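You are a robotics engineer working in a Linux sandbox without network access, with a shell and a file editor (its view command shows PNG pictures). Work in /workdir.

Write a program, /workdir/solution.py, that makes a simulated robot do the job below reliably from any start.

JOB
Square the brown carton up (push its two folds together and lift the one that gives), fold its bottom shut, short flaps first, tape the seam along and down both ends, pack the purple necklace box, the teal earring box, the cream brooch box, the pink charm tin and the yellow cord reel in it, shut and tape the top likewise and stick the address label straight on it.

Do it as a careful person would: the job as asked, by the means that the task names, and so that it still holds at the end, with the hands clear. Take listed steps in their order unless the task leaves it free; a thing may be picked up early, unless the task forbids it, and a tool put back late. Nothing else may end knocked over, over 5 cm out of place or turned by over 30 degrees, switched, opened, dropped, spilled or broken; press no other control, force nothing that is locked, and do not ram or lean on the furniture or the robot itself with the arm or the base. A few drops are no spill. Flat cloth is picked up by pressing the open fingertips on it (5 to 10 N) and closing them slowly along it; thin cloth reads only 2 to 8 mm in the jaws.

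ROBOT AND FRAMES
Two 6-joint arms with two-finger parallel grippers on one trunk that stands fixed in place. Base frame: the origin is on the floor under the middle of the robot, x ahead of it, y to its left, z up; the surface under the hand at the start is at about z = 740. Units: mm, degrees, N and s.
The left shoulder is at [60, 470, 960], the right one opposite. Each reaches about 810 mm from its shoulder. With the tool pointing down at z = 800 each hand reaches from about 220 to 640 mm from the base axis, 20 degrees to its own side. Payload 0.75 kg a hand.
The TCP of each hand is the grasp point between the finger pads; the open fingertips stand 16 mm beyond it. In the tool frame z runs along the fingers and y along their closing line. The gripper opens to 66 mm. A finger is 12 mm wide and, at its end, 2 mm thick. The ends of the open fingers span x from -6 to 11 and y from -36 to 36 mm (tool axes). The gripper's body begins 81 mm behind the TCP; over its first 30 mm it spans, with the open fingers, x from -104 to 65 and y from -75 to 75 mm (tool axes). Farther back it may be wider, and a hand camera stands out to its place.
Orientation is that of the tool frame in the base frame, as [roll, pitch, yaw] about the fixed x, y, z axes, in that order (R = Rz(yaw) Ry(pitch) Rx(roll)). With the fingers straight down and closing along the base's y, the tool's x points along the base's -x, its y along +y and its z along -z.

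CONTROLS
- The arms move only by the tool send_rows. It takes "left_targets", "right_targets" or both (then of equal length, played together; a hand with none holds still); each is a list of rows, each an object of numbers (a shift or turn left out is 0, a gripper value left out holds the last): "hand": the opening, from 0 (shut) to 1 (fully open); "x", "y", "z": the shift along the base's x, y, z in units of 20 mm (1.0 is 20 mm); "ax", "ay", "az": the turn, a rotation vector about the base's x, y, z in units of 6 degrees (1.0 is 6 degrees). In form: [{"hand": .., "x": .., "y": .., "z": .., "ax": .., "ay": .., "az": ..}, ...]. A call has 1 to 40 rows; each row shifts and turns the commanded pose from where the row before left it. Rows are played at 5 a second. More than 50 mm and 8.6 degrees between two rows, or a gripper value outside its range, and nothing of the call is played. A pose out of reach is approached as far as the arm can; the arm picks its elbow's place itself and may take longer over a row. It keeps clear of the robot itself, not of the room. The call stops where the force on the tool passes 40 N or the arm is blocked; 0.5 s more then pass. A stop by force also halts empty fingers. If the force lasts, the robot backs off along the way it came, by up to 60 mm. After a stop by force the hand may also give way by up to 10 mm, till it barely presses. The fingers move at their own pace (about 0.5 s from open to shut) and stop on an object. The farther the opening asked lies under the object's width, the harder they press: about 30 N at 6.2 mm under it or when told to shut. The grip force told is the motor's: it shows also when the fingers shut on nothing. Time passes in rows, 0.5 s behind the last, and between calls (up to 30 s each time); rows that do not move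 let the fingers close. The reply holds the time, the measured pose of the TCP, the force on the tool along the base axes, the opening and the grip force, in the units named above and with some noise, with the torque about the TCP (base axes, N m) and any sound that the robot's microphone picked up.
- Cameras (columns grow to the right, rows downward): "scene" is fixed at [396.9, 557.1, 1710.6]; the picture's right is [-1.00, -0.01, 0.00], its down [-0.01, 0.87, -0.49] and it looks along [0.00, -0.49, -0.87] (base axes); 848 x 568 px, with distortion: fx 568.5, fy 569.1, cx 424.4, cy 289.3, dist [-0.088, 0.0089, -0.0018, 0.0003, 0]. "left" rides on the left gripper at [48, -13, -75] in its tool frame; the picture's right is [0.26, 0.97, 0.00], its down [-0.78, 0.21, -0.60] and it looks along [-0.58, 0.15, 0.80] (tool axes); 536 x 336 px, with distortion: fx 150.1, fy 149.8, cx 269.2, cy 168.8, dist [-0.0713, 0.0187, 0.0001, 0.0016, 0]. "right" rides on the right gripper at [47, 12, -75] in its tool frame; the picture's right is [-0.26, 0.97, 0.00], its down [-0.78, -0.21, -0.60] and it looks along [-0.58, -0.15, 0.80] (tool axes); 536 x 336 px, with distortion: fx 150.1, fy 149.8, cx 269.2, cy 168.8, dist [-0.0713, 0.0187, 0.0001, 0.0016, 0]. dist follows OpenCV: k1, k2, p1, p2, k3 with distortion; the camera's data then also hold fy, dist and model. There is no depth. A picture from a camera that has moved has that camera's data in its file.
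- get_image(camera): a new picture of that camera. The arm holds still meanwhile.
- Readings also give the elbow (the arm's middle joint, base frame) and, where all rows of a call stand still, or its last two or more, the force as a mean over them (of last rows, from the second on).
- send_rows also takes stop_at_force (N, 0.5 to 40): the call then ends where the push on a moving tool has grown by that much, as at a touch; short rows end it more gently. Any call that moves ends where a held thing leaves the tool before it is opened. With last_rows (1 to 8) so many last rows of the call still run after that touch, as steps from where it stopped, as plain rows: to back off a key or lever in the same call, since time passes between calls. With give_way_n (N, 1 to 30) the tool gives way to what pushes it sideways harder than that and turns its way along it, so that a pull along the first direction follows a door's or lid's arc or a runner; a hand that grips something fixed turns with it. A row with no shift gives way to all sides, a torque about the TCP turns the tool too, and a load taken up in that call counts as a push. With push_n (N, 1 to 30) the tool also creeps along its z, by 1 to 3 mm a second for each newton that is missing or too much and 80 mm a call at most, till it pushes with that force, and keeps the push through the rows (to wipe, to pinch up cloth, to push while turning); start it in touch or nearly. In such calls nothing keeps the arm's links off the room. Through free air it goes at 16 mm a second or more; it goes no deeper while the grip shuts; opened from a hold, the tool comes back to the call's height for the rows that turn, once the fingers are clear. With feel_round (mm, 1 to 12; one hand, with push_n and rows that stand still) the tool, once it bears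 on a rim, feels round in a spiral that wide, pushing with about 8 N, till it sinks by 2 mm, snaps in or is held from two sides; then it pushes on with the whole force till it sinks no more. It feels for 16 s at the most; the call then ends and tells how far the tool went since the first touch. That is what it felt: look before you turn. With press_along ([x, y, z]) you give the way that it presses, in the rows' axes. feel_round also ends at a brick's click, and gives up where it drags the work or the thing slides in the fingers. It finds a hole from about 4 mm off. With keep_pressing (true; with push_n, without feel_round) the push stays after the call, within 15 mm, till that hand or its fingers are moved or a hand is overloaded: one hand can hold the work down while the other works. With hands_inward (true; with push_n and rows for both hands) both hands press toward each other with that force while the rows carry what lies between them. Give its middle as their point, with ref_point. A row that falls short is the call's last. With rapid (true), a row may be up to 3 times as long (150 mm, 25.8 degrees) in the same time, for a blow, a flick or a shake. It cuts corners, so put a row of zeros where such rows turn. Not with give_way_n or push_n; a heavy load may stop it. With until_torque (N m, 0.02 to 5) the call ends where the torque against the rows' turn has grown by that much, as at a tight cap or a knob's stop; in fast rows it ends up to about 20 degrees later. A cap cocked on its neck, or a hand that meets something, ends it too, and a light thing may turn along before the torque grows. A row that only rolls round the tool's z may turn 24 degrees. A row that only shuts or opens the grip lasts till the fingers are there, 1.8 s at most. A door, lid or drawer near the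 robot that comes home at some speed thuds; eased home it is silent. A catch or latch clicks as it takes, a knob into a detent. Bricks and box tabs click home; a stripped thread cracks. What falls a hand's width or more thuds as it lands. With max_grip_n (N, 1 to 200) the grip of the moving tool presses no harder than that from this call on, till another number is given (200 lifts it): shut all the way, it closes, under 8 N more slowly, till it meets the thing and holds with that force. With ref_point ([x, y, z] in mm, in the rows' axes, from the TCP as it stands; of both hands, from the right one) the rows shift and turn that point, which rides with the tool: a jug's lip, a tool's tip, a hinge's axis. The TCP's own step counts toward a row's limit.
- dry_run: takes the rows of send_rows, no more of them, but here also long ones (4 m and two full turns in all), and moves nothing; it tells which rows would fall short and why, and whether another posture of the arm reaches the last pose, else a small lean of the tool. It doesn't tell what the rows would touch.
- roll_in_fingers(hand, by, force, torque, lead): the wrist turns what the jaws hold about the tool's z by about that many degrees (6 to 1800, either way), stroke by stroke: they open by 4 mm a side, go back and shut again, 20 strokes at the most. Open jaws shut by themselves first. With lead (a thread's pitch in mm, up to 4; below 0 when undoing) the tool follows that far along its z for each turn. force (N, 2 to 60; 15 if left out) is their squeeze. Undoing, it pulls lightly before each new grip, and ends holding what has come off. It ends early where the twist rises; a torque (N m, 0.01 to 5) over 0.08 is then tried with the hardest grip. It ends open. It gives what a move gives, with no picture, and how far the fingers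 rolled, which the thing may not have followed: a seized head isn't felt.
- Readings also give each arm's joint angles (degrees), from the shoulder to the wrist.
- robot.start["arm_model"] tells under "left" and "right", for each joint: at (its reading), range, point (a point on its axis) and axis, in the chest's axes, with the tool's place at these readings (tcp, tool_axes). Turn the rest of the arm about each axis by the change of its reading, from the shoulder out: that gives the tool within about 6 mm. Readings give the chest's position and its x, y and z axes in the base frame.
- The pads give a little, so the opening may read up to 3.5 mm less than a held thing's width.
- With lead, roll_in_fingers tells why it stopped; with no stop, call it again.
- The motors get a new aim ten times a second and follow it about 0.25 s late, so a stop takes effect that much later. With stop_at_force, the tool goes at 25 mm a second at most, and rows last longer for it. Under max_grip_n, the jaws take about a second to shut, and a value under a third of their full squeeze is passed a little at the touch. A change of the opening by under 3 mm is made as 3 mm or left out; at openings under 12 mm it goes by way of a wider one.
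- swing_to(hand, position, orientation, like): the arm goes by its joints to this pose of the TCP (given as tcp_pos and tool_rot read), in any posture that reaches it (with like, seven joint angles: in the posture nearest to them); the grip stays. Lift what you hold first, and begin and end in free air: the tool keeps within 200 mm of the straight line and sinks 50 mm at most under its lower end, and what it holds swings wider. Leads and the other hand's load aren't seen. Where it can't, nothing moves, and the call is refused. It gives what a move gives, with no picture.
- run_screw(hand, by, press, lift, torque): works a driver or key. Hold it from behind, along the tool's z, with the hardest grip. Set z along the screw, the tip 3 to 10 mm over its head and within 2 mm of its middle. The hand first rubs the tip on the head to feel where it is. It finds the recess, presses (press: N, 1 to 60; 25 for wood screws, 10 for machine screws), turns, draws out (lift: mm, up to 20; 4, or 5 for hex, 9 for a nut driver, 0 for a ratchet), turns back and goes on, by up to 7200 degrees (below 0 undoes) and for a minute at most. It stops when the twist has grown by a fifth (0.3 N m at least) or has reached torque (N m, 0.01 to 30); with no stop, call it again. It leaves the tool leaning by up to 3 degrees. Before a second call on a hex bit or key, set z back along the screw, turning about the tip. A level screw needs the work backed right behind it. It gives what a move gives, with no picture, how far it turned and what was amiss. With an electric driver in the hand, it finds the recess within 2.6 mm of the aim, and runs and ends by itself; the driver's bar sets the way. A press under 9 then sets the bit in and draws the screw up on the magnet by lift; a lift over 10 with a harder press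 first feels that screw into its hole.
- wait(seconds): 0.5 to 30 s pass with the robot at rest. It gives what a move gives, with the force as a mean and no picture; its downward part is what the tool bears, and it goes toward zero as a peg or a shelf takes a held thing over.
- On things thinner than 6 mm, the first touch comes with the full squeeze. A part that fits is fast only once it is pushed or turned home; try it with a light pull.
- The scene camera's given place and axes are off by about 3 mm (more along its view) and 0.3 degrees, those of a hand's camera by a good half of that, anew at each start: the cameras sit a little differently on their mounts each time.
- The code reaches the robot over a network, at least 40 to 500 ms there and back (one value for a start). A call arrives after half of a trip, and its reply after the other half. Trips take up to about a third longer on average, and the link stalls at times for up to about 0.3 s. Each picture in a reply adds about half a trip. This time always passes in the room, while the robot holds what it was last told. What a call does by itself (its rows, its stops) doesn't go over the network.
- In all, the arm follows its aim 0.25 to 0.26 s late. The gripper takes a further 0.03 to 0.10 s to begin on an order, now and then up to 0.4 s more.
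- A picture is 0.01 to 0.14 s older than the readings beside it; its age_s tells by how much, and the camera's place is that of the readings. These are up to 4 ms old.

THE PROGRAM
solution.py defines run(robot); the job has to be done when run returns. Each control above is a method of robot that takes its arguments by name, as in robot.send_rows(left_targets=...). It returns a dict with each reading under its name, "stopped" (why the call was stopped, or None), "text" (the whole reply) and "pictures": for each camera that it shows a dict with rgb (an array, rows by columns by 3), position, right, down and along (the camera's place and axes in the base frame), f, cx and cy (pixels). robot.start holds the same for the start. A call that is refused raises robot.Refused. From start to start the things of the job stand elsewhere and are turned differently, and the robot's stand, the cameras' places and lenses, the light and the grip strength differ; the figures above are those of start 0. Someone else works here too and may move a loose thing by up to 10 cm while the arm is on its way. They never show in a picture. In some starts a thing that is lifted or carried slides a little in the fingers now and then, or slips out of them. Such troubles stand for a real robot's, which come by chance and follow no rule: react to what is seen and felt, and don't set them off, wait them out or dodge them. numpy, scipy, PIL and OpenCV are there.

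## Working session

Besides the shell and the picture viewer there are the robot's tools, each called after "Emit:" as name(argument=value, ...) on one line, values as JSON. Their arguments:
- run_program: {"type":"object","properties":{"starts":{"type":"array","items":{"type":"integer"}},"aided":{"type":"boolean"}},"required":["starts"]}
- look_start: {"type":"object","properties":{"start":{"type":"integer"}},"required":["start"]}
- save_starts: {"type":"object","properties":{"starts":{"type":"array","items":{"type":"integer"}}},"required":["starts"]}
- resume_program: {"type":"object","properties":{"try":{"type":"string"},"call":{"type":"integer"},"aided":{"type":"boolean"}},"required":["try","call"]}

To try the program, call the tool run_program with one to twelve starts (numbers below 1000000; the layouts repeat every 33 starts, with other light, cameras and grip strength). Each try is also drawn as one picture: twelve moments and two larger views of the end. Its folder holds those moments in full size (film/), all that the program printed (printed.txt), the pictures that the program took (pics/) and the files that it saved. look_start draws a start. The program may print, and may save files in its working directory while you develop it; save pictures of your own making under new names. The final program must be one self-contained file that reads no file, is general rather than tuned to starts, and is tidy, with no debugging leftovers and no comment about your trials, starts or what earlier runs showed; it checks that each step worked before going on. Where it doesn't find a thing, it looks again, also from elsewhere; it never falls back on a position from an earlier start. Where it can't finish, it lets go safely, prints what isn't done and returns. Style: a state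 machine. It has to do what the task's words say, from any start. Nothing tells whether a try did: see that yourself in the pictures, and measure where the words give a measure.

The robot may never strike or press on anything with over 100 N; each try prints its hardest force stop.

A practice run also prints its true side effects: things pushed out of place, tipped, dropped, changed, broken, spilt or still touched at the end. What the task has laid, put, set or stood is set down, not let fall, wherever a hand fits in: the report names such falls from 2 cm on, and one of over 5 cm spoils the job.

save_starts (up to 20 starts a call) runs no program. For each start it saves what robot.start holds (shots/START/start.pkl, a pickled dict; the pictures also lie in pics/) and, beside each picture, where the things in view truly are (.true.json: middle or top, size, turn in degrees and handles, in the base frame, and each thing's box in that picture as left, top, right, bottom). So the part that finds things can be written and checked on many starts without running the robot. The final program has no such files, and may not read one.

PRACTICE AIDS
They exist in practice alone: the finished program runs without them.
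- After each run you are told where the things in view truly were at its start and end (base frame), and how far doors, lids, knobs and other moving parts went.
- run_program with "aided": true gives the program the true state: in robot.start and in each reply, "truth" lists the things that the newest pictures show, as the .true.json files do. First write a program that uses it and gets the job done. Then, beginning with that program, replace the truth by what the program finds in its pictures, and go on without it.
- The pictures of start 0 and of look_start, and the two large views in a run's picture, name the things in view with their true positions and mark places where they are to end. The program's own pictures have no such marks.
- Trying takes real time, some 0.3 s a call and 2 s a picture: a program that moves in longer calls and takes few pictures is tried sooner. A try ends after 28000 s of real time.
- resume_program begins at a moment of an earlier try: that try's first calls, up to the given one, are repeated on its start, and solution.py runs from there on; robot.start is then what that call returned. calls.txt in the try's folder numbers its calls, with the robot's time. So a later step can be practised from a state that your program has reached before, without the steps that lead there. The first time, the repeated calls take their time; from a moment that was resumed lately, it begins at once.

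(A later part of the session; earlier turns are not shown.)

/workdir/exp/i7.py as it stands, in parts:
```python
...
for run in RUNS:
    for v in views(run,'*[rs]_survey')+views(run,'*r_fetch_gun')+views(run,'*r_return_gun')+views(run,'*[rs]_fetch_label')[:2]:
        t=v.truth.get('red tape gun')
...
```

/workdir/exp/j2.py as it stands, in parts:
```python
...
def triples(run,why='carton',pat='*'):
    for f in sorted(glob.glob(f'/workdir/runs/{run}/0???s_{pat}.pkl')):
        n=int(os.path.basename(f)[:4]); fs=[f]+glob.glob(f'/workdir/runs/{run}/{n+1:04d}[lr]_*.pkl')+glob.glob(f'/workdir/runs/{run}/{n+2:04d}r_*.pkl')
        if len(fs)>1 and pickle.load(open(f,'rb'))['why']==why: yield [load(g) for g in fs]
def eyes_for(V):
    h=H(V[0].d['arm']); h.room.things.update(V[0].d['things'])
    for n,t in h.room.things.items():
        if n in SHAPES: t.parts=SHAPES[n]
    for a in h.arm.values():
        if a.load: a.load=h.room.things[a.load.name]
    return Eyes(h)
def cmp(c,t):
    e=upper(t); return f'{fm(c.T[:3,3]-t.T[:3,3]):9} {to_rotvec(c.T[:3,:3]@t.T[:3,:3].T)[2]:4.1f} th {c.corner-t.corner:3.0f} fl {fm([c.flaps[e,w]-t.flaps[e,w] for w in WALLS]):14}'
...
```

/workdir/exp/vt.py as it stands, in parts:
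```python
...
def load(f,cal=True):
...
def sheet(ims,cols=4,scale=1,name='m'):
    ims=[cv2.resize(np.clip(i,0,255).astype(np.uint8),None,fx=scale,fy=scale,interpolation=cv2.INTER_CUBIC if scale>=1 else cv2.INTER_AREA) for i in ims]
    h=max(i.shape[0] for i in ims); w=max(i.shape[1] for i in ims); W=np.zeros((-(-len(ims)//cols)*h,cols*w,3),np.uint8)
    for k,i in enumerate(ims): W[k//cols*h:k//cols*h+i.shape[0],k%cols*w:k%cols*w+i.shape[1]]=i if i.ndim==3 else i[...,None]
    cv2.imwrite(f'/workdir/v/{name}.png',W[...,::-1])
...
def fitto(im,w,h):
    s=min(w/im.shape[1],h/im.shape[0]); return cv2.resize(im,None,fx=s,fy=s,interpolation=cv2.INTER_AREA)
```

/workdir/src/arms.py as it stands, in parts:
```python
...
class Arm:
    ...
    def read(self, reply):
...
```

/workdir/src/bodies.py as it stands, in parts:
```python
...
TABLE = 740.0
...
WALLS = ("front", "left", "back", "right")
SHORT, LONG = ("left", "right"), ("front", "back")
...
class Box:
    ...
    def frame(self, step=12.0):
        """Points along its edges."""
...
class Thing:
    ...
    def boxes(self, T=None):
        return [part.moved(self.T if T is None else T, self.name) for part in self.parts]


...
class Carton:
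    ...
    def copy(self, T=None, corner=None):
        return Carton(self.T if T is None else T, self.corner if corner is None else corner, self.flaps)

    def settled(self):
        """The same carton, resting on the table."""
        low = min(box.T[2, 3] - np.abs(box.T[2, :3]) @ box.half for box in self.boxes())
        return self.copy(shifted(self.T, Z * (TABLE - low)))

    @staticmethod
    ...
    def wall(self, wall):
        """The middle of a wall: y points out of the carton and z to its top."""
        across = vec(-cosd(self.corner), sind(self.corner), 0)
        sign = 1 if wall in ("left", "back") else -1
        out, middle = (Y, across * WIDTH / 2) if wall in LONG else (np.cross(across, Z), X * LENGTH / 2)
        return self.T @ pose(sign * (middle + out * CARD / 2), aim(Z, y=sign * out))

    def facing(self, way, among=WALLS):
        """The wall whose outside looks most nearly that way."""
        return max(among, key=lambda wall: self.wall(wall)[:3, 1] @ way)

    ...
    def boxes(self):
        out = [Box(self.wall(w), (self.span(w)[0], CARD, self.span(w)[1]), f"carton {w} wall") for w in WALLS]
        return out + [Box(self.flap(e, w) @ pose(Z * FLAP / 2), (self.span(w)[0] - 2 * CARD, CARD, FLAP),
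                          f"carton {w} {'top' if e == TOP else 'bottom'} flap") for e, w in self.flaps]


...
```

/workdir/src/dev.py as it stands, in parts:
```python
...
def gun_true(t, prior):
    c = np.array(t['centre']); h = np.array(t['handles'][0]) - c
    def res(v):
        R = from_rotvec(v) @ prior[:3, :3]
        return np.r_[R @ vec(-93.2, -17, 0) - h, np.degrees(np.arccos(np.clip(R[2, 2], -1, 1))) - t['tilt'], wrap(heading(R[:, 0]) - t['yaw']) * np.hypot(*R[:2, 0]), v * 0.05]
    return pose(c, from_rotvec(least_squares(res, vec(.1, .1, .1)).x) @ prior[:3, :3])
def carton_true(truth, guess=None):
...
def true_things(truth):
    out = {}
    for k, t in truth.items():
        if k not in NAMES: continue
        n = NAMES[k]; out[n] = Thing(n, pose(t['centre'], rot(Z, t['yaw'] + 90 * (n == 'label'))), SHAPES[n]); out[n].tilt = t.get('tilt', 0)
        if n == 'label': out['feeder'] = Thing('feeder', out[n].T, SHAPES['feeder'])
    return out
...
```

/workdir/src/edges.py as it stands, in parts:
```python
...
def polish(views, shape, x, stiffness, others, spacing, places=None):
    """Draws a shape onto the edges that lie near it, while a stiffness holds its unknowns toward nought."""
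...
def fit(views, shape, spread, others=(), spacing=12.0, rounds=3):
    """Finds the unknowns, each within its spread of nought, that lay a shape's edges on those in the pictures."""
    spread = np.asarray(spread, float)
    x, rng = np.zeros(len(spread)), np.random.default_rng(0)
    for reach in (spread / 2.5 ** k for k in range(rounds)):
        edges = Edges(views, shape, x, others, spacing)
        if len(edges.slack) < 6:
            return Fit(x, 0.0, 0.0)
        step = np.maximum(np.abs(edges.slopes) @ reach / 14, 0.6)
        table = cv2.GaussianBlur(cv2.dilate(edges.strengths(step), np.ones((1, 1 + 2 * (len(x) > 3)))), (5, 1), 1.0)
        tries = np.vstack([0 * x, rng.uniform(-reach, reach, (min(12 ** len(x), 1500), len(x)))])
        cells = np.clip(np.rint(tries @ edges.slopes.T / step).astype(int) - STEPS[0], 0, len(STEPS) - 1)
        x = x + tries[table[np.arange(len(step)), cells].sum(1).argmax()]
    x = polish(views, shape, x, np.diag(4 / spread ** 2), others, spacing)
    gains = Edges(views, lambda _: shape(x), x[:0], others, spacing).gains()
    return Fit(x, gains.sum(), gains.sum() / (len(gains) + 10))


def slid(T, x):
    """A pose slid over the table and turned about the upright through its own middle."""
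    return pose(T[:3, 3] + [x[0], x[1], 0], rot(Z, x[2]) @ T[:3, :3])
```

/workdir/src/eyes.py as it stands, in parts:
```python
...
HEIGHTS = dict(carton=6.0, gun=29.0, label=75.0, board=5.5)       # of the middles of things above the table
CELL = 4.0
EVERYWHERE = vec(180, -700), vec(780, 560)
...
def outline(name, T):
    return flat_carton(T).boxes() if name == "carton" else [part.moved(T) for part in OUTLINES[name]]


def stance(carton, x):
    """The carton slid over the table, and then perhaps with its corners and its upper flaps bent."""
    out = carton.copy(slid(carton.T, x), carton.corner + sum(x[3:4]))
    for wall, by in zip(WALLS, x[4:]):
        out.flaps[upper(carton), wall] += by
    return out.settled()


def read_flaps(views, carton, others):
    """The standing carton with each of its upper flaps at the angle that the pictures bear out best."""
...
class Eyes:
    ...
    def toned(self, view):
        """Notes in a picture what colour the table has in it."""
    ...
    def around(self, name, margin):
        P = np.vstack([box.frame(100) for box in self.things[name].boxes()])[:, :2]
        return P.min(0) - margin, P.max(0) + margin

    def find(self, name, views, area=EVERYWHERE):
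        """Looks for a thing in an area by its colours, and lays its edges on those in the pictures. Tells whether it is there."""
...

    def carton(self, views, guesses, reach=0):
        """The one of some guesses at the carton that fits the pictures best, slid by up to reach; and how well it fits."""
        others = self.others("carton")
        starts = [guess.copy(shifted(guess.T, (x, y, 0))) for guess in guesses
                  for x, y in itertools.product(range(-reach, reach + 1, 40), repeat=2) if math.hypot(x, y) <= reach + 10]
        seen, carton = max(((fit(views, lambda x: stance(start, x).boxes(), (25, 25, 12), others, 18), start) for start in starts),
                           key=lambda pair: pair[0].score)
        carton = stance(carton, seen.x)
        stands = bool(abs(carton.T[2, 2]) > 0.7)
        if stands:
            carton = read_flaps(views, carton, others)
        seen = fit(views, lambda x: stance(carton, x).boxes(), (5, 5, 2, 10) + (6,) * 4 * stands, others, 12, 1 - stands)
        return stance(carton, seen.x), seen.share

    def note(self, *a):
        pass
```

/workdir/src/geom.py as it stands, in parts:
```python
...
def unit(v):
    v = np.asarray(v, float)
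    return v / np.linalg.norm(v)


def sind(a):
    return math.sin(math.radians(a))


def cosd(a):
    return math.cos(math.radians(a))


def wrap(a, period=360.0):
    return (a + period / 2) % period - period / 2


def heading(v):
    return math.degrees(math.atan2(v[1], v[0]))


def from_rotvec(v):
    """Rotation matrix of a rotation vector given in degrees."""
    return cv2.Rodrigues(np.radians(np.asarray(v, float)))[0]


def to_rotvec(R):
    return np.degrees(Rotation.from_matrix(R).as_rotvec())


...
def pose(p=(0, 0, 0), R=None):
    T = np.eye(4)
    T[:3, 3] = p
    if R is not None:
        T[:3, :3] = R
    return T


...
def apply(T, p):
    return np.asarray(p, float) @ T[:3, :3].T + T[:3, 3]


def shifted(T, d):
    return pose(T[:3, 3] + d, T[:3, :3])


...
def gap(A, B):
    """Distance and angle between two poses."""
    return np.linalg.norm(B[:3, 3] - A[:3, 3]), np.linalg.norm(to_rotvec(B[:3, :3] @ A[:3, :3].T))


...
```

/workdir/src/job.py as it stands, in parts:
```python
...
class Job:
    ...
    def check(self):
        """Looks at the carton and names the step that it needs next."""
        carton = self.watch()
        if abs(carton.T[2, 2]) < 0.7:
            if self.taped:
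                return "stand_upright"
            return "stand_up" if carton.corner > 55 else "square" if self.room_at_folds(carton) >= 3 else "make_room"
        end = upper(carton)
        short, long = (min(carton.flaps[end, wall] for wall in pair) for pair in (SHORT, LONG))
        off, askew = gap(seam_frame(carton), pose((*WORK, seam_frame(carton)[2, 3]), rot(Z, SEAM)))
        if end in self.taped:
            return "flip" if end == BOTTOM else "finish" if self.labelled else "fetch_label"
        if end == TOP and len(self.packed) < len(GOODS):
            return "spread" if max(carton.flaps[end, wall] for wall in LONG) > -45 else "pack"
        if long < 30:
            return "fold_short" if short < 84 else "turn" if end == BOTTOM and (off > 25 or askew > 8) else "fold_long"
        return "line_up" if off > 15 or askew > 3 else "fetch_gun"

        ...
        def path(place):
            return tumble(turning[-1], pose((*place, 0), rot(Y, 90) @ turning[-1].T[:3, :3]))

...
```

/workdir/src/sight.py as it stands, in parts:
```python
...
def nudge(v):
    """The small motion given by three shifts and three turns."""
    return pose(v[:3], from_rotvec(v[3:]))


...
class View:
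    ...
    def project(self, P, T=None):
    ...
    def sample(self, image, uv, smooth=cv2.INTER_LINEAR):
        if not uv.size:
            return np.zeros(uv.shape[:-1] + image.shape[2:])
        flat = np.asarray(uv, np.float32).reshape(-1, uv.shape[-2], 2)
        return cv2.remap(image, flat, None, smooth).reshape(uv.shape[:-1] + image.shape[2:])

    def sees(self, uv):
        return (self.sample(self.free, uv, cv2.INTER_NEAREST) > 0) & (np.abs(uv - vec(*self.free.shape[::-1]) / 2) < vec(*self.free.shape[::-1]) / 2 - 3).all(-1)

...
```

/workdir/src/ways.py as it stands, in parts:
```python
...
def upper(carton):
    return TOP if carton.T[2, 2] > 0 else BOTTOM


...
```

```bash
cd /workdir/src; python3 - <<'E'
s=open('eyes.py').read()
s=s.replace("def carton(self, views, guesses, reach=0):","def carton(self, views, guesses, reach=0, flaps=True):")
s=s.replace("""        stands = bool(abs(carton.T[2, 2]) > 0.7)
        if stands:
            carton = read_flaps(views, carton, others)
        seen = fit(views, lambda x: stance(carton, x).boxes(), (5, 5, 2, 10) + (6,) * 4 * stands, others, 12, 1 - stands)
""","""        spread = 5, 5, 2, 10
        if flaps and carton.stands():
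            carton, spread = read_flaps(views, carton, others), spread + (6, 6, 6, 6)
        seen = fit(views, lambda x: stance(carton, x).boxes(), spread, others, 12, 0 if carton.stands() else 1)
""")
open('eyes.py','w').write(s)
s=open('bodies.py').read()
s=s.replace('''    def settled(self):''','''    def stands(self):
        return abs(self.T[2, 2]) > 0.7

    def settled(self):''')
open('bodies.py','w').write(s)
E
cd ../exp; cat > j3.py <<'E'
from j2 import *
rng=np.random.default_rng(0)
for run in sys.argv[1:]:
    S=[];W=[]
    for V in triples('091_start'+run):
        E=eyes_for(V); g=E.things['carton']; tr={}
        for v in V: tr.update(v.truth)
        t=carton_true(tr,g); chk='check' in V[0].name; fl=chk and min(g.flaps[upper(g),w] for w in LONG)<85
        c,share=E.carton(V,[g],flaps=fl); S.append(share); e=upper(t)
        if gap(c.T,t.T)[0]>4 or gap(c.T,t.T)[1]>1.5 or abs(c.corner-t.corner)>3 or fl and max(abs(c.flaps[e,w]-t.flaps[e,w]) for w in WALLS)>5 or share<0.17: print(run,V[0].name[:14].ljust(14),cmp(c,t),'%.2f'%share,fm([t.flaps[upper(t),w] for w in WALLS]))
        if chk:
            a=rng.uniform(0,360); g2=g.copy(slid(g.T,(80*cosd(a),80*sind(a),rng.uniform(-10,10)))); c,s2=E.carton(V,[g2],flaps=fl); 
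            if gap(c.T,t.T)[0]>8: W.append((s2,share))
    print(run,'share',fm(np.percentile(S,[0,10,50]),'%.2f'),'wrong',' '.join('%.2f/%.2f'%w for w in sorted(W)[-8:]))
E
(python3 j3.py 13 7 2 > /tmp/a.txt & python3 j3.py 1 3 0 > /tmp/b.txt; wait); cat /tmp/a.txt /tmp/b.txt
```

```text
13 0328s_check    -0,-6,1   -0.5 th   2 fl 0,0,0,0        0.20 90,96,90,96
13 share 0.19,0.22,0.24 wrong 0.07/0.22 0.08/0.24 0.08/0.28 0.09/0.24 0.10/0.24 0.11/0.32 0.13/0.41 0.15/0.25
7 0339s_check    1,-5,0    -0.2 th   2 fl 0,0,-1,0       0.17 1,0,1,0
7 share 0.17,0.19,0.25 wrong 0.09/0.35 0.10/0.24 0.11/0.28 0.14/0.33 0.15/0.34 0.16/0.32 0.17/0.39 0.17/0.35
2 0052s_make_roo 0,5,-0     0.1 th  -0 fl 0,0,0,0        0.21 0,0,0,-0
2 share 0.21,0.22,0.24 wrong 0.07/0.24 0.10/0.22 0.10/0.25 0.13/0.25 0.13/0.24 0.14/0.24 0.14/0.24 0.16/0.23
1 0431s_check    1,-5,1     0.5 th   3 fl 0,0,1,0        0.18 1,-0,-0,1
1 share 0.18,0.21,0.26 wrong 0.14/0.34 0.14/0.36 0.14/0.36 0.15/0.36 0.15/0.23 0.17/0.38 0.17/0.36 0.19/0.37
3 0052s_make_roo -1,4,-0    0.0 th   0 fl 0,0,0,0        0.20 0,0,0,-0
3 0067s_make_roo 1,5,-0    -0.1 th   0 fl 0,0,0,0        0.21 0,0,0,0
3 0082s_make_roo 1,4,-0    -0.0 th  -0 fl 0,0,0,0        0.22 0,0,0,-0
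3 0097s_make_roo 1,5,-0    -0.0 th  -0 fl 0,0,0,0        0.22 0,0,0,-0
3 share 0.20,0.20,0.22 wrong 0.06/0.23 0.06/0.22 0.06/0.20 0.08/0.22 0.09/0.22
0 0149s_stand_up 2,-0,0    -0.1 th   0 fl 0,0,0,0        0.17 0,0,0,0
0 0376s_check    0,-5,0    -0.7 th   2 fl 1,0,-1,0       0.18 0,0,1,0
0 0383s_stand_up -2,-1,0   -0.5 th   0 fl 0,2,0,0        0.17 90,95,90,96
0 share 0.17,0.19,0.26 wrong 0.12/0.21 0.12/0.33 0.15/0.29 0.15/0.21 0.15/0.29 0.17/0.43 0.18/0.37 0.22/0.35
```

```bash
cd /workdir/src; python3 - <<'E'
s=open('bodies.py').read()
s=s.replace('''        low = min(box.T[2, 3] - np.abs(box.T[2, :3]) @ box.half for box in self.boxes())
        return self.copy(shifted(self.T, Z * (TABLE - low)))
''','''        out = self.copy()
        if not self.stands():
            down = self.wall(self.facing(-Z))[:3, 1]
            out.T = pose(self.T[:3, 3], from_rotvec(np.degrees(np.cross(down, -Z))) @ self.T[:3, :3])
        out.T = shifted(out.T, Z * (TABLE - min(box.T[2, 3] - np.abs(box.T[2, :3]) @ box.half for box in out.boxes())))
        return out
''')
open('bodies.py','w').write(s)
E
cd ../exp; cat > j4.py <<'E'
from j2 import *
rng=np.random.default_rng(0)
for run in sys.argv[1:]:
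    n=bad=0
    for V in triples('091_start'+run,pat='check'):
        E=eyes_for(V); g=E.things['carton']; tr={}
        for v in V: tr.update(v.truth)
        t=carton_true(tr,g); e=upper(t)
        if not t.stands() or min(g.flaps[e,w] for w in LONG)>85: continue
        for rep in range(2):
            g2=g.copy()
            for w in rng.choice(WALLS,2,replace=False): g2.flaps[e,w]=rng.choice([0,90] if w in SHORT else [-66,0,45])
            c,share=E.carton(V,[g2]); n+=1
            if gap(c.T,t.T)[0]>4 or max(abs(c.flaps[e,w]-t.flaps[e,w]) for w in WALLS)>5: bad+=1; print(run,V[0].name[:14].ljust(14),cmp(c,t),'%.2f'%share,fm([t.flaps[e,w] for w in WALLS]),'guess',fm([g2.flaps[e,w] for w in WALLS]))
    print(run,bad,n)
E
(python3 j4.py 13 7 > /tmp/a.txt & python3 j4.py 1 0 > /tmp/b.txt; wait); cat /tmp/a.txt /tmp/b.txt
```

```text
13 0 28
7 0199s_check    -0,-1,1    0.1 th   0 fl 0,-12,-1,1     0.28 50,96,51,94 guess -66,96,45,94
7 1 28
1 0 28
0 0604s_check    -1,-0,0    0.1 th   0 fl 47,0,-1,-4     0.37 39,95,42,95 guess 45,95,0,90
0 1 28
```

```bash
cd /workdir
sed -n 60,130p src/eyes.py
```

```text
    return out


def flat_carton(T):
    """The flat carton on a footprint; the end toward the robot is to be its bottom."""
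    along = T[:3, 0] * np.sign(T[1, 0])
    return Carton(pose(T[:3, 3], np.column_stack([along, Z, np.cross(along, Z)])))


def outline(name, T):
    return flat_carton(T).boxes() if name == "carton" else [part.moved(T) for part in OUTLINES[name]]


def stance(carton, x):
    """The carton slid over the table, and then perhaps with its corners and its upper flaps bent."""
    out = carton.copy(slid(carton.T, x), carton.corner + sum(x[3:4]))
    for wall, by in zip(WALLS, x[4:]):
        out.flaps[upper(carton), wall] += by
    return out.settled()


def read_flaps(views, carton, others):
    """The standing carton with each of its upper flaps at the angle that the pictures bear out best."""
    end = upper(carton)
    for wall in LONG + SHORT:
        k, expected = 4 + list(carton.flaps).index((end, wall)), carton.flaps[end, wall]
        rest = carton.boxes()
        flap, scores = rest.pop(k), {}
        for angle in range(-85, 106, 5):
            box = Box(carton.flap(end, wall, angle) @ pose(Z * FLAP / 2), 2 * flap.half)
            gains = Edges(views, lambda _: [box], np.zeros(0), rest + others, 12).gains(1.5)
            scores[angle] = (gains - 0.1).sum() - 0.04 * min(abs(angle - expected), 40)
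        carton.flaps[end, wall] = max(scores, key=scores.get)
    return carton


class Eyes:
    """Takes the pictures, and keeps the room's things where the pictures show them."""

    def __init__(self, hands):
        self.hands, self.arm, self.room, self.things = hands, hands.arm, hands.room, hands.room.things
        self.seats = unpack(0 * ERROR_SPREAD)[1]
        self.tables = {}

    def look(self, *cameras):
        if set(cameras) & set(SIDE):
            self.hands.call("wait", seconds=0.5)
        return [self.toned(self.take(camera)) for camera in cameras]

    def take(self, camera):
        return View(camera, self.hands.call("get_image", camera=camera)["pictures"][camera], self.arm, self.seats[camera])

    def toned(self, view):
        """Notes in a picture what colour the table has in it."""
        P = np.stack(np.meshgrid(np.arange(250, 800, 12.0), np.arange(-660, 520, 12.0), TABLE), -1).reshape(-1, 3)
        for box in self.room.boxes(("table", "unknown")):
            P = P[~box.hides(view.T[:3, 3], P + Z)]
        uv = view.project(P)
        colours = view.sample(view.log, uv)[view.sees(uv)]
        if len(colours) > 150:
            self.tables[view.camera] = np.median(colours[colours.mean(1) >= np.median(colours.mean(1))], 0)
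        view.table = self.tables.get(view.camera, np.log(vec(210, 170, 120)))
        return view

    def others(self, *names):
        return self.room.boxes(("table", "platform", "odds") + names)

    def around(self, name, margin):
        P = np.vstack([box.frame(100) for box in self.things[name].boxes()])[:, :2]
        return P.min(0) - margin, P.max(0) + margin
```

```bash
cd /workdir/src; python3 - <<'E'
s=open('eyes.py').read()
s=s.replace("""    def note(self""",'''    def gun_in_hand(self, views):
        """Measures how the gun sits in the right hand, in which it can swing a little. Tells how well it is seen."""
        arm = self.arm["right"]
        pivot = arm.at @ arm.hold @ pose(HANDLE)

        def placed(x):
            return pivot @ nudge(np.r_[x[3:], 0, 0, 0][[0, 1, 2]].tolist() + list(x[:3])) @ pose(-HANDLE)

        def shape(x):
            return outline("gun", placed(x))

        others = self.others() + arm.load.boxes(placed(np.zeros(3)))[4:]
        x = np.r_[fit(views, shape, (5, 7, 14), others, 6).x, 0, 0, 0]
        x = polish(views, shape, x, np.diag([0.1, 0.1, 0.05, 0.3, 1, 0.3]), others, 6)
        x = polish(views, shape, x, np.diag([0.1, 0.1, 0.05, 0.3, 1, 0.3]), others, 6)
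        arm.hold = inv(arm.at) @ placed(x)
        return fit(views, lambda _: shape(x), (1,), others, 6, 0).share

    def note(self''').replace("CELL = 4.0","HANDLE = vec(-38, -17, 0)\nCELL = 4.0")
open('eyes.py','w').write(s)
E
cd ../exp; cat > j5.py <<'E'
from j2 import *
for run in sys.argv[1:]:
    for V in triples('091_start'+run,'held'):
        tr={}
        for v in V: tr.update(v.truth)
        out=f'{run} {V[0].name[:14]:14}'
        for tag,W in (('own',V[2:]),('all',V)):
            E=eyes_for(V); a=E.arm['right']; h0=a.hold.copy(); was=a.at@a.hold
            G=gun_true(tr['red tape gun'],was); share=E.gun_in_hand(W); now=a.at@a.hold; a.hold=h0
            d=inv(G)@now; out+=f' | {tag} rot {fm(to_rotvec(d[:3,:3])):9} roller {fm(apply(d,ROLLER)-ROLLER):9} {share:.2f}'
        d=inv(G)@was; print(out,'| was',fm(to_rotvec(d[:3,:3])),fm(apply(d,ROLLER)-ROLLER))
E
(python3 j5.py 13 7 > /tmp/a.txt & python3 j5.py 0 > /tmp/b.txt; wait); cat /tmp/a.txt /tmp/b.txt
```

```text
13 0225s_fetch_gu | own rot 4,0,0     roller -0,-0,-3  0.43 | all rot 4,0,0     roller 0,-0,-3   0.49 | was 3,-6,-1 1,-5,15
13 0240s_tape_far | own rot 0,7,2     roller 5,7,-19   0.16 | all rot 0,0,0     roller -0,1,2    0.42 | was -3,-0,1 6,4,5
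13 0251s_tape_far | own rot -1,-2,-0  roller 1,1,6     0.13 | all rot 2,1,-1    roller -3,-3,-1  0.29 | was -1,-1,-6 -6,-16,-0
13 0265s_tape_sea | own rot 0,0,0     roller 1,0,1     0.40 | all rot -0,0,-0   roller -0,-1,3   0.29 | was -1,0,5 1,15,-2
13 0275s_tape_nea | own rot 2,1,1     roller 1,1,-2    0.37 | all rot -1,-1,1   roller 2,-1,6    0.24 | was -2,1,0 -0,-1,-1
13 0291s_return_g | own rot 0,-0,-1   roller -2,-3,-1  0.38 | all rot 0,-0,-1   roller -1,-3,-0  0.39 | was 2,-1,5 -0,17,1
13 0619s_fetch_gu | own rot -1,-0,4   roller 3,9,2     0.42 | all rot -1,-1,4   roller 3,7,2     0.44 | was 1,-4,2 4,-0,12
13 0634s_tape_far | own rot -3,7,1    roller 3,3,-16   0.14 | all rot -1,-0,0   roller 1,2,4     0.42 | was 0,0,0 7,1,1
13 0645s_tape_far | own rot 1,0,0     roller -0,2,-1   0.26 | all rot -1,-0,0   roller 0,2,3     0.41 | was -0,-1,-6 -7,-17,1
13 0659s_tape_sea | own rot 1,0,1     roller 1,2,1     0.44 | all rot 2,-3,1    roller 0,1,4     0.25 | was -0,-2,5 1,16,3
13 0669s_tape_nea | own rot 2,1,-0    roller -1,-1,-3  0.31 | all rot 2,1,0     roller -0,-1,-2  0.22 | was -1,2,0 -0,-0,-5
13 0685s_return_g | own rot 1,0,-2    roller -3,-3,-2  0.38 | all rot 1,0,-2    roller -3,-4,-1  0.38 | was 1,-5,-1 -5,1,18
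7 0221s_fetch_gu | own rot 3,1,3     roller 1,5,-4    0.43 | all rot 3,0,1     roller 0,3,-5    0.49 | was 2,-3,1 3,-1,8
7 0236s_tape_far | own rot -8,4,3    roller 6,11,-2   0.08 | all rot -3,0,2    roller 3,6,3     0.31 | was -6,-1,-0 6,0,12
7 0247s_tape_far | own rot 5,-0,-4   roller -5,-8,-4  0.16 | all rot 1,0,-3    roller -3,-6,1   0.35 | was 4,1,-5 -8,-11,-10
7 0269s_tape_sea | own rot -7,-9,-1  roller -6,2,30   0.10 | all rot 1,-0,-2   roller -1,-3,3   0.27 | was -1,-0,5 -1,18,0
7 0284s_tape_nea | own rot 4,0,-1    roller 1,-0,-5   0.23 | all rot 1,-0,-1   roller -0,-3,2   0.28 | was 0,2,0 1,3,-7
7 0300s_return_g | own rot -2,-1,-2  roller -3,-3,3   0.38 | all rot -2,-1,-1  roller -2,-2,3   0.45 | was 2,-7,6 1,20,14
7 0607s_fetch_gu | own rot 1,-0,1    roller 0,2,1     0.42 | all rot 1,-0,1    roller 0,1,0     0.49 | was 1,-2,1 3,-0,4
7 0622s_tape_far | own rot -4,8,3    roller 6,9,-19   0.16 | all rot -0,-1,1   roller 2,3,3     0.34 | was -1,-1,-0 6,-0,5
7 0633s_tape_far | own rot -0,-0,-3  roller -3,-4,3   0.32 | all rot 1,-1,-3   roller -4,-5,3   0.23 | was -0,-2,-5 -8,-9,2
7 0647s_tape_sea | own rot 0,0,-3    roller -3,-7,2   0.38 | all rot 0,0,-3    roller -2,-5,2   0.31 | was -0,-2,4 -2,16,5
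7 0657s_tape_nea | own rot 3,0,-3    roller -3,-6,-2  0.31 | all rot 2,-0,-3   roller -3,-6,-0  0.30 | was 1,1,1 2,6,-6
7 0673s_return_g | own rot -1,-0,-1  roller -2,-2,1   0.38 | all rot -1,-0,-1  roller -1,-1,1   0.44 | was 1,-3,6 2,22,5
0 0264s_fetch_gu | own rot 1,-4,-0   roller -6,-2,12  0.35 | all rot 3,-7,-1   roller -11,-6,21 0.09 | was -1,-6,-1 -12,-2,17
0 0279s_tape_far | own rot 2,0,0     roller -1,-2,2   0.40 | all rot 3,2,1     roller 1,2,-4    0.31 | was -1,-0,-0 -5,-6,6
0 0290s_tape_far | own rot 1,0,1     roller 1,-0,2    0.41 | all rot 2,1,2     roller 2,4,-1    0.34 | was 5,5,-5 -5,-20,-12
0 0304s_tape_sea | own rot -3,3,1    roller -2,-2,-0  0.25 | all rot 0,0,2     roller 1,3,2     0.37 | was -1,1,1 1,-1,6
0 0314s_tape_nea | own rot 2,1,-1    roller -3,-5,-3  0.40 | all rot 2,1,-1    roller -3,-4,-3  0.28 | was -0,-0,1 -3,2,6
0 0335s_return_g | own rot 3,0,-4    roller -12,-13,-1 0.29 | all rot 1,-0,-7   roller -18,-21,4 0.13 | was -1,-3,5 -9,19,12
0 0645s_fetch_gu | own rot 4,-5,-1   roller -11,-9,16 0.23 | all rot -2,-6,8   roller -10,21,19 0.09 | was 1,-7,-0 -14,-6,19
0 0660s_tape_far | own rot 1,1,-1    roller -6,-8,3   0.25 | all rot 2,4,-2    roller -11,-9,-12 0.18 | was -1,-0,0 -10,-4,5
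0 0671s_tape_far | own rot 0,1,1     roller -0,-1,2   0.43 | all rot 1,1,3     roller 3,5,-2    0.32 | was 2,1,-5 -6,-20,3
0 0685s_tape_sea | own rot 0,0,2     roller 1,2,2     0.48 | all rot 0,0,1     roller 0,2,2     0.41 | was -1,0,5 1,13,7
0 0695s_tape_nea | own rot 1,0,1     roller -0,1,-1   0.41 | all rot 2,1,1     roller -1,1,-4   0.32 | was 1,1,-0 -3,-2,1
0 0711s_return_g | own rot -0,-0,-1  roller -6,-3,1   0.34 | all rot 1,-1,-0   roller -2,1,1    0.35 | was -0,-1,4 -7,13,8
```

```bash
cd /workdir/src; python3 - <<'E'
s=open('eyes.py').read()
a=s.index("        def placed(x):"); b=s.index("    def note(self")
s=s[:a]+'''        def placed(x):
            return pivot @ nudge(x) @ pose(-HANDLE)

        seen = fit(views, lambda x: outline("gun", placed(x)), (6, 3, 5, 6, 8, 12), self.others() + arm.load.boxes(arm.at @ arm.hold)[4:], 6, 6)
        if seen.share > 0.17:
            arm.hold = inv(arm.at) @ placed(seen.x)
        return seen.share

'''+s[b:]
open('eyes.py','w').write(s)
s=open('edges.py').read()
s=s.replace("for reach in (spread / 2.5 ** k for k in range(rounds)):","for reach in (spread / 15 ** (k / max(rounds, 3) / 1.0) for k in range(rounds)):").replace("k / max(rounds, 3) / 1.0","k / rounds")
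s=s.replace("min(12 ** len(x), 1500)","min(12 ** len(x), 6000)")
open('edges.py','w').write(s)
E
cd ../exp; sed -i "s/for tag,W in (('own',V\[2:\]),('all',V))/for tag,W in (('own',V[2:]),('all',V))/" j5.py; (python3 j5.py 13 7 > /tmp/a.txt & python3 j5.py 0 1 > /tmp/b.txt; wait); cat /tmp/a.txt /tmp/b.txt | sed 's/rot//g; s/roller//g; s/| was.*//' | paste - - | cut -c1-190
```

```text
13 0225s_fetch_gu | own  4,0,0      -0,-0,-3  0.43 | all  4,0,0      0,-0,-3   0.49 	13 0240s_tape_far | own  1,0,0      0,1,1     0.39 | all  0,0,0      -0,1,2    0.43 
13 0251s_tape_far | own  1,1,-2     -2,-2,-1  0.32 | all  1,0,-2     -2,-2,0   0.36 	13 0265s_tape_sea | own  0,0,0      1,0,2     0.40 | all  -0,-0,1    1,1,4     0.30 
13 0275s_tape_nea | own  1,0,1      0,-1,-1   0.40 | all  0,1,-0     -3,-4,0   0.24 	13 0291s_return_g | own  0,-0,0     -0,-0,-1  0.44 | all  0,-1,0     0,-1,0    0.44 
13 0619s_fetch_gu | own  -1,-0,4    2,7,2     0.43 | all  -1,-1,2    1,4,2     0.46 	13 0634s_tape_far | own  -1,0,0     0,2,2     0.40 | all  -1,-0,0    0,2,3     0.42 
13 0645s_tape_far | own  -1,0,-2    -2,-2,2   0.31 | all  -1,-0,0    0,2,3     0.42 	13 0659s_tape_sea | own  1,-0,2     2,4,2     0.44 | all  0,-0,1     1,1,4     0.35 
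13 0669s_tape_nea | own  3,1,-0     -1,-2,-5  0.31 | all  1,0,1      1,0,-1    0.21 	13 0685s_return_g | own  1,0,1      -0,2,-2   0.45 | all  1,-0,0     -1,1,-1   0.42 
7 0221s_fetch_gu | own  3,1,3      1,5,-4    0.43 | all  3,0,1      0,3,-5    0.48 	7 0236s_tape_far | own  -2,0,1     0,1,5     0.42 | all  -2,0,1     1,2,4     0.39 
7 0247s_tape_far | own  1,0,-2     -3,-4,2   0.34 | all  1,0,-3     -3,-6,1   0.35 	7 0269s_tape_sea | own  1,0,-2     -3,-5,3   0.37 | all  1,0,-1     -1,-2,2   0.31 
7 0284s_tape_nea | own  2,0,-0     -0,-1,-1  0.36 | all  1,-0,-0    0,-2,2    0.33 	7 0300s_return_g | own  -2,-0,1    -1,1,3    0.45 | all  -2,-1,1    -1,1,3    0.48 
7 0607s_fetch_gu | own  1,-0,0     -1,0,1    0.44 | all  1,-0,0     -0,1,0    0.48 	7 0622s_tape_far | own  -1,0,0     0,0,3     0.42 | all  -0,-1,1    2,2,3     0.35 
7 0633s_tape_far | own  -0,-0,-2   -3,-4,3   0.32 | all  0,-0,-2    -2,-3,2   0.33 	7 0647s_tape_sea | own  0,0,-0     0,-2,2    0.46 | all  0,0,-2     -1,-4,2   0.32 
7 0657s_tape_nea | own  3,0,-3     -4,-7,-2  0.32 | all  1,-0,-3    -3,-6,1   0.30 	7 0673s_return_g | own  -1,-0,-1   -2,-2,1   0.38 | all  -1,-0,-1   -1,-1,1   0.44 
0 0264s_fetch_gu | own  -1,-1,0    -4,-1,2   0.42 | all  -1,-2,1    -0,1,4    0.38 	0 0279s_tape_far | own  2,0,0      -0,-2,2   0.41 | all  3,1,1      2,2,-2    0.32 
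0 0290s_tape_far | own  1,0,1      1,0,2     0.42 | all  2,1,2      2,3,-1    0.35 	0 0304s_tape_sea | own  -0,0,0     -2,-3,5   0.45 | all  0,-0,1     1,2,3     0.36 
0 0314s_tape_nea | own  2,1,0      -2,-2,-2  0.47 | all  0,-0,1     -0,-0,2   0.32 	0 0335s_return_g | own  4,0,-0     -5,-2,-4  0.45 | all  5,-1,0     -2,1,-4   0.39 
0 0645s_fetch_gu | own  1,-0,2     -2,3,0    0.45 | all  1,-2,1     -1,1,2    0.36 	0 0660s_tape_far | own  0,0,1      -0,-1,4   0.41 | all  1,0,1      2,2,2     0.35 
0 0671s_tape_far | own  0,0,1      0,-1,2    0.42 | all  1,1,1      3,3,-2    0.33 	0 0685s_tape_sea | own  0,0,1      0,2,2     0.48 | all  0,-0,1     1,2,2     0.41 
0 0695s_tape_nea | own  3,1,0      -2,0,-5   0.38 | all  2,1,1      0,3,-4    0.34 	0 0711s_return_g | own  -0,-1,0    -4,-0,2   0.45 | all  0,-2,1     -1,1,2    0.41 
1 0221s_fetch_gu | own  -0,-0,0    1,1,0     0.49 | all  -1,-0,0    0,1,1     0.54 	1 0236s_tape_far | own  -0,0,2     2,5,3     0.49 | all  -0,0,0     1,2,2     0.49 
1 0247s_tape_far | own  0,0,0      1,1,2     0.44 | all  0,-0,0     2,2,3     0.45 	1 0261s_tape_sea | own  -1,0,2     2,4,4     0.47 | all  -1,0,-1    -1,-1,4   0.36 
1 0271s_tape_nea | own  5,2,4      1,5,-8    0.27 | all  1,0,0      1,-1,2    0.40 	1 0287s_return_g | own  1,-0,1     1,3,-0    0.49 | all  1,-0,1     1,2,0     0.54 
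1 0326s_fetch_gu | own  0,-0,1     1,2,-0    0.49 | all  0,-0,1     1,1,0     0.55 	1 0341s_tape_far | own  0,0,-0     0,1,2     0.47 | all  0,0,-0     0,1,2     0.49 
1 0352s_tape_far | own  0,0,1      1,4,2     0.43 | all  0,-0,1     2,4,3     0.43 	1 0366s_tape_sea | own  1,0,1      2,2,1     0.46 | all  2,1,1      2,2,1     0.39 
1 0376s_tape_nea | own  0,0,2      2,2,3     0.42 | all  0,0,1      2,1,3     0.38 	1 0392s_return_g | own  0,-0,0     0,0,1     0.50 | all  0,-1,0     -0,-0,2   0.55 
1 0694s_fetch_gu | own  -3,-0,3    3,6,3     0.47 | all  -3,-1,1    1,3,4     0.53 	1 0709s_tape_far | own  -1,0,1     3,5,2     0.44 | all  -1,0,-0    1,1,3     0.44 
1 0720s_tape_far | own  1,0,1      2,2,1     0.44 | all  1,-0,4     5,8,2     0.42 	1 0734s_tape_sea | own  1,1,1      2,3,1     0.44 | all  1,1,-0     -0,-1,2   0.39 
1 0744s_tape_nea | own  1,1,1      1,2,-0    0.45 | all  1,1,2      2,2,-0    0.35 	1 0760s_return_g | own  3,0,0      -0,0,-4   0.48 | all  3,0,-0     -0,-1,-3  0.54 
```

```bash
cd /workdir/exp; cat > j6.py <<'E'
from j2 import *
for run in sys.argv[1:]:
    out=run
    for V in triples('091_start'+run,'thing'):
        E=eyes_for(V); tr={}; st=V[0].name[6:]
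        for v in V: tr.update(v.truth); E.toned(v)
        th=true_things(tr)
        if st=='pack':
            p=V[1].d['arm']['left'].at; name=min(GOODS,key=lambda n:np.linalg.norm(E.things[n].T[:3,3]-apply(p,Z*150)))
            if E.things[name].T[1,3]<120: continue
        else: name='gun' if 'gun' in st else 'label'
        log=[]; E.note=lambda *a: log.append('%.2f*%.2f'%a[2:])
        ok=E.find(name,V,E.around(name,130)); t=th[name]; T=E.things[name].T
        out+=f'\n   {name[:5]} {ok} {fm(T[:3,3]-t.T[:3,3])},{wrap(heading(T[:3,0])-heading(t.T[:3,0]),180)*(name[-3:] not in ("tin","eel")):.0f} '+' '.join(log)
    print(out)
E
(python3 j6.py 13 7 > /tmp/a.txt & python3 j6.py 0 1 > /tmp/b.txt; wait); paste /tmp/a.txt /tmp/b.txt | column -t -s$'\t'; cat > j7.py <<'E'
from j2 import *
ims=[]
for run in ('0','13','1'):
    T=[V for V in triples('091_start'+run,pat='check') if min(V[0].d['things']['carton'].flaps[upper(V[0].d['things']['carton']),w] for w in LONG)>85 and V[0].d['things']['carton'].stands()]
    for V in (T[0],T[-1]):
        for v in V:
            c=v.d['things']['carton']; uv=v.project(np.vstack([b.frame(100) for b in c.boxes()])); a=np.maximum(uv.min(0)-8,0).astype(int); b=(uv.max(0)+8).astype(int)
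            ims.append(fitto(cv2.resize(v.rgb[a[1]:b[1],a[0]:b[0]],None,fx=3,fy=3,interpolation=cv2.INTER_CUBIC),260,260))
sheet(ims,6,1)
E
python3 j7.py
```

```text
bash: column: command not found
```

View /workdir/v/m.png

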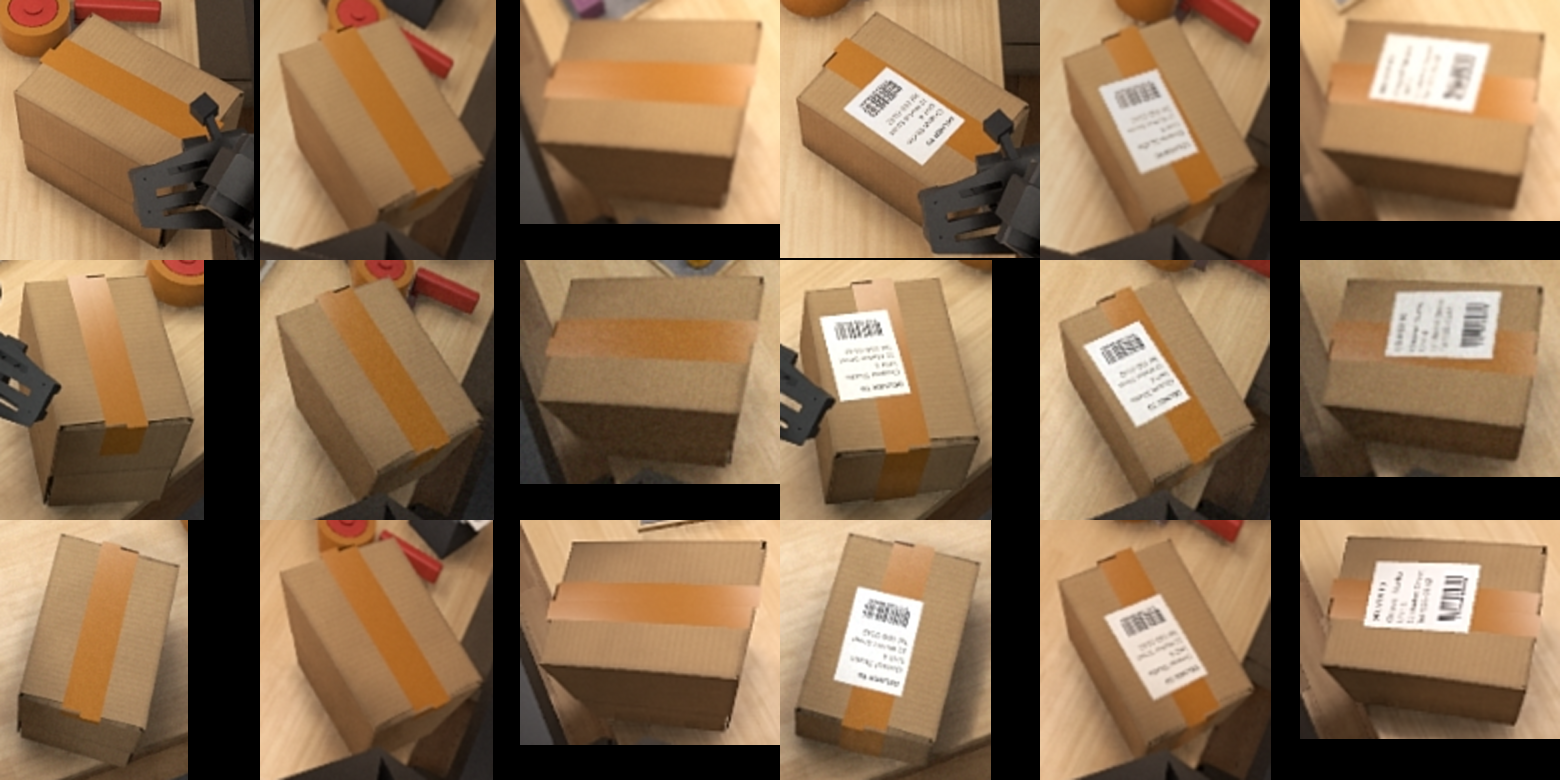

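```bash
cd /workdir/exp; paste /tmp/a.txt /tmp/b.txt | cut -c1-150; cat > j8.py <<'E'
from j2 import *
ims=[]
for run in ('0','13','1','7'):
    fs=sorted(glob.glob(f'/workdir/runs/091_start{run}/0*.pkl')); st=[os.path.basename(f)[6:-4] for f in fs]
    k1=st.index('flip')-3; k2=st.index('stand_upright'); k3=st.index('fetch_label')-3
    for lo,hi in ((k1,k2+6),(k3,len(fs))):
      V=[load(f) for f in fs[lo:hi]]
      for wall in SHORT:
        c=[]
        for v in V:
            t=carton_true(v.truth,v.d['things']['carton']); W=t.wall(wall); e=v.T[:3,3]-W[:3,3]; 
            P=apply(W,np.dstack([*np.meshgrid(np.arange(-80,80,1.),np.arange(60,-60,-1.)),np.full((120,160),2.)])[...,[0,2,1]]); uv=v.project(P)
            c.append((v.sees(uv).mean()**3*(unit(e)@W[:3,1])*v.f[0]/np.linalg.norm(e),v.name,v.sample(v.rgb,uv)))
        for q,n,im in sorted(c,key=lambda a:-a[0])[:2]:
            im=np.ascontiguousarray(im*1.4); cv2.putText(im,f'{run} {wall[0]} {n[:5]} {q:.2f}',(2,10),0,0.35,(255,255,255)); ims.append(im)
sheet(ims,8,1.2)
E
python3 j8.py
```

```text
13	0
   gun True -0,0,0,0 0.38*0.44 0.25*0.23	   gun True -2,-1,0,-1 0.34*0.37 0.23*0.18
   gun True -0,0,0,-0 0.40*0.46 0.26*0.21	   gun True -2,-1,0,-0 0.36*0.37 0.23*0.19
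   neckl True -0,-1,0,-0 0.53*0.35	   neckl True 0,0,0,0 0.61*0.23
   neckl True -1,-1,0,0 0.59*0.36	   earri True -0,-1,0,0 0.70*0.25
   earri True -0,-1,0,-1 0.71*0.28	   brooc True -1,1,0,-0 0.68*0.36
   brooc True -1,-1,0,0 0.63*0.28	   charm True 1,0,0,0 0.70*0.25
   brooc True -1,-1,0,-0 0.62*0.28	   cord  True -1,0,0,0 0.47*0.30 0.42*0.05
   charm True -1,-3,0,0 0.57*0.26	   gun True -2,-1,0,-0 0.35*0.36 0.23*0.18
   cord  True -1,-1,0,0 0.62*0.03 0.58*0.10 0.36*0.30	   gun True -2,-1,0,0 0.35*0.36 0.23*0.19
   gun True 0,1,0,-0 0.39*0.45 0.25*0.21	   label True -5,0,0,-0 0.59*0.40 0.33*0.19 0.33*0.07
   gun True 1,-0,0,0 0.39*0.46 0.26*0.20	1
   label True 0,-1,0,0 0.65*0.54 0.33*0.17 0.33*0.10	   gun True 1,0,0,0 0.50*0.48 0.32*0.18
7	   gun True 0,-0,0,-0 0.52*0.48 0.32*0.12
   gun True -1,0,0,0 0.44*0.45 0.27*0.22	   gun True 0,-0,0,-0 0.51*0.49 0.31*0.16
   gun True -0,-0,0,0 0.47*0.44 0.29*0.20	   gun True 1,-0,0,-0 0.49*0.48 0.30*0.15
   neckl True 0,1,0,1 0.68*0.25	   neckl True 1,-1,0,-0 0.63*0.23
   earri True 0,1,0,-1 0.51*0.18	   earri True 0,-0,0,-1 0.70*0.18
   brooc True -1,0,0,0 0.72*0.29	   brooc True 0,-0,0,1 0.73*0.28
   charm True -0,2,0,-0 0.32*0.13	   charm True 0,-1,0,0 0.59*0.22
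   cord  True -0,1,0,-0 0.60*0.37 0.45*0.05	   cord  True 0,-0,0,0 0.56*0.33
   gun True -0,-0,0,0 0.45*0.45 0.28*0.21	   gun True 1,-0,0,-0 0.50*0.47 0.30*0.15
   gun True -0,-0,0,0 0.46*0.45 0.28*0.22	   gun True 1,0,0,0 0.52*0.48 0.31*0.15
   label True -1,-0,0,-0 0.60*0.55	   label True 0,0,0,-0 0.68*0.56 0.35*0.15
```

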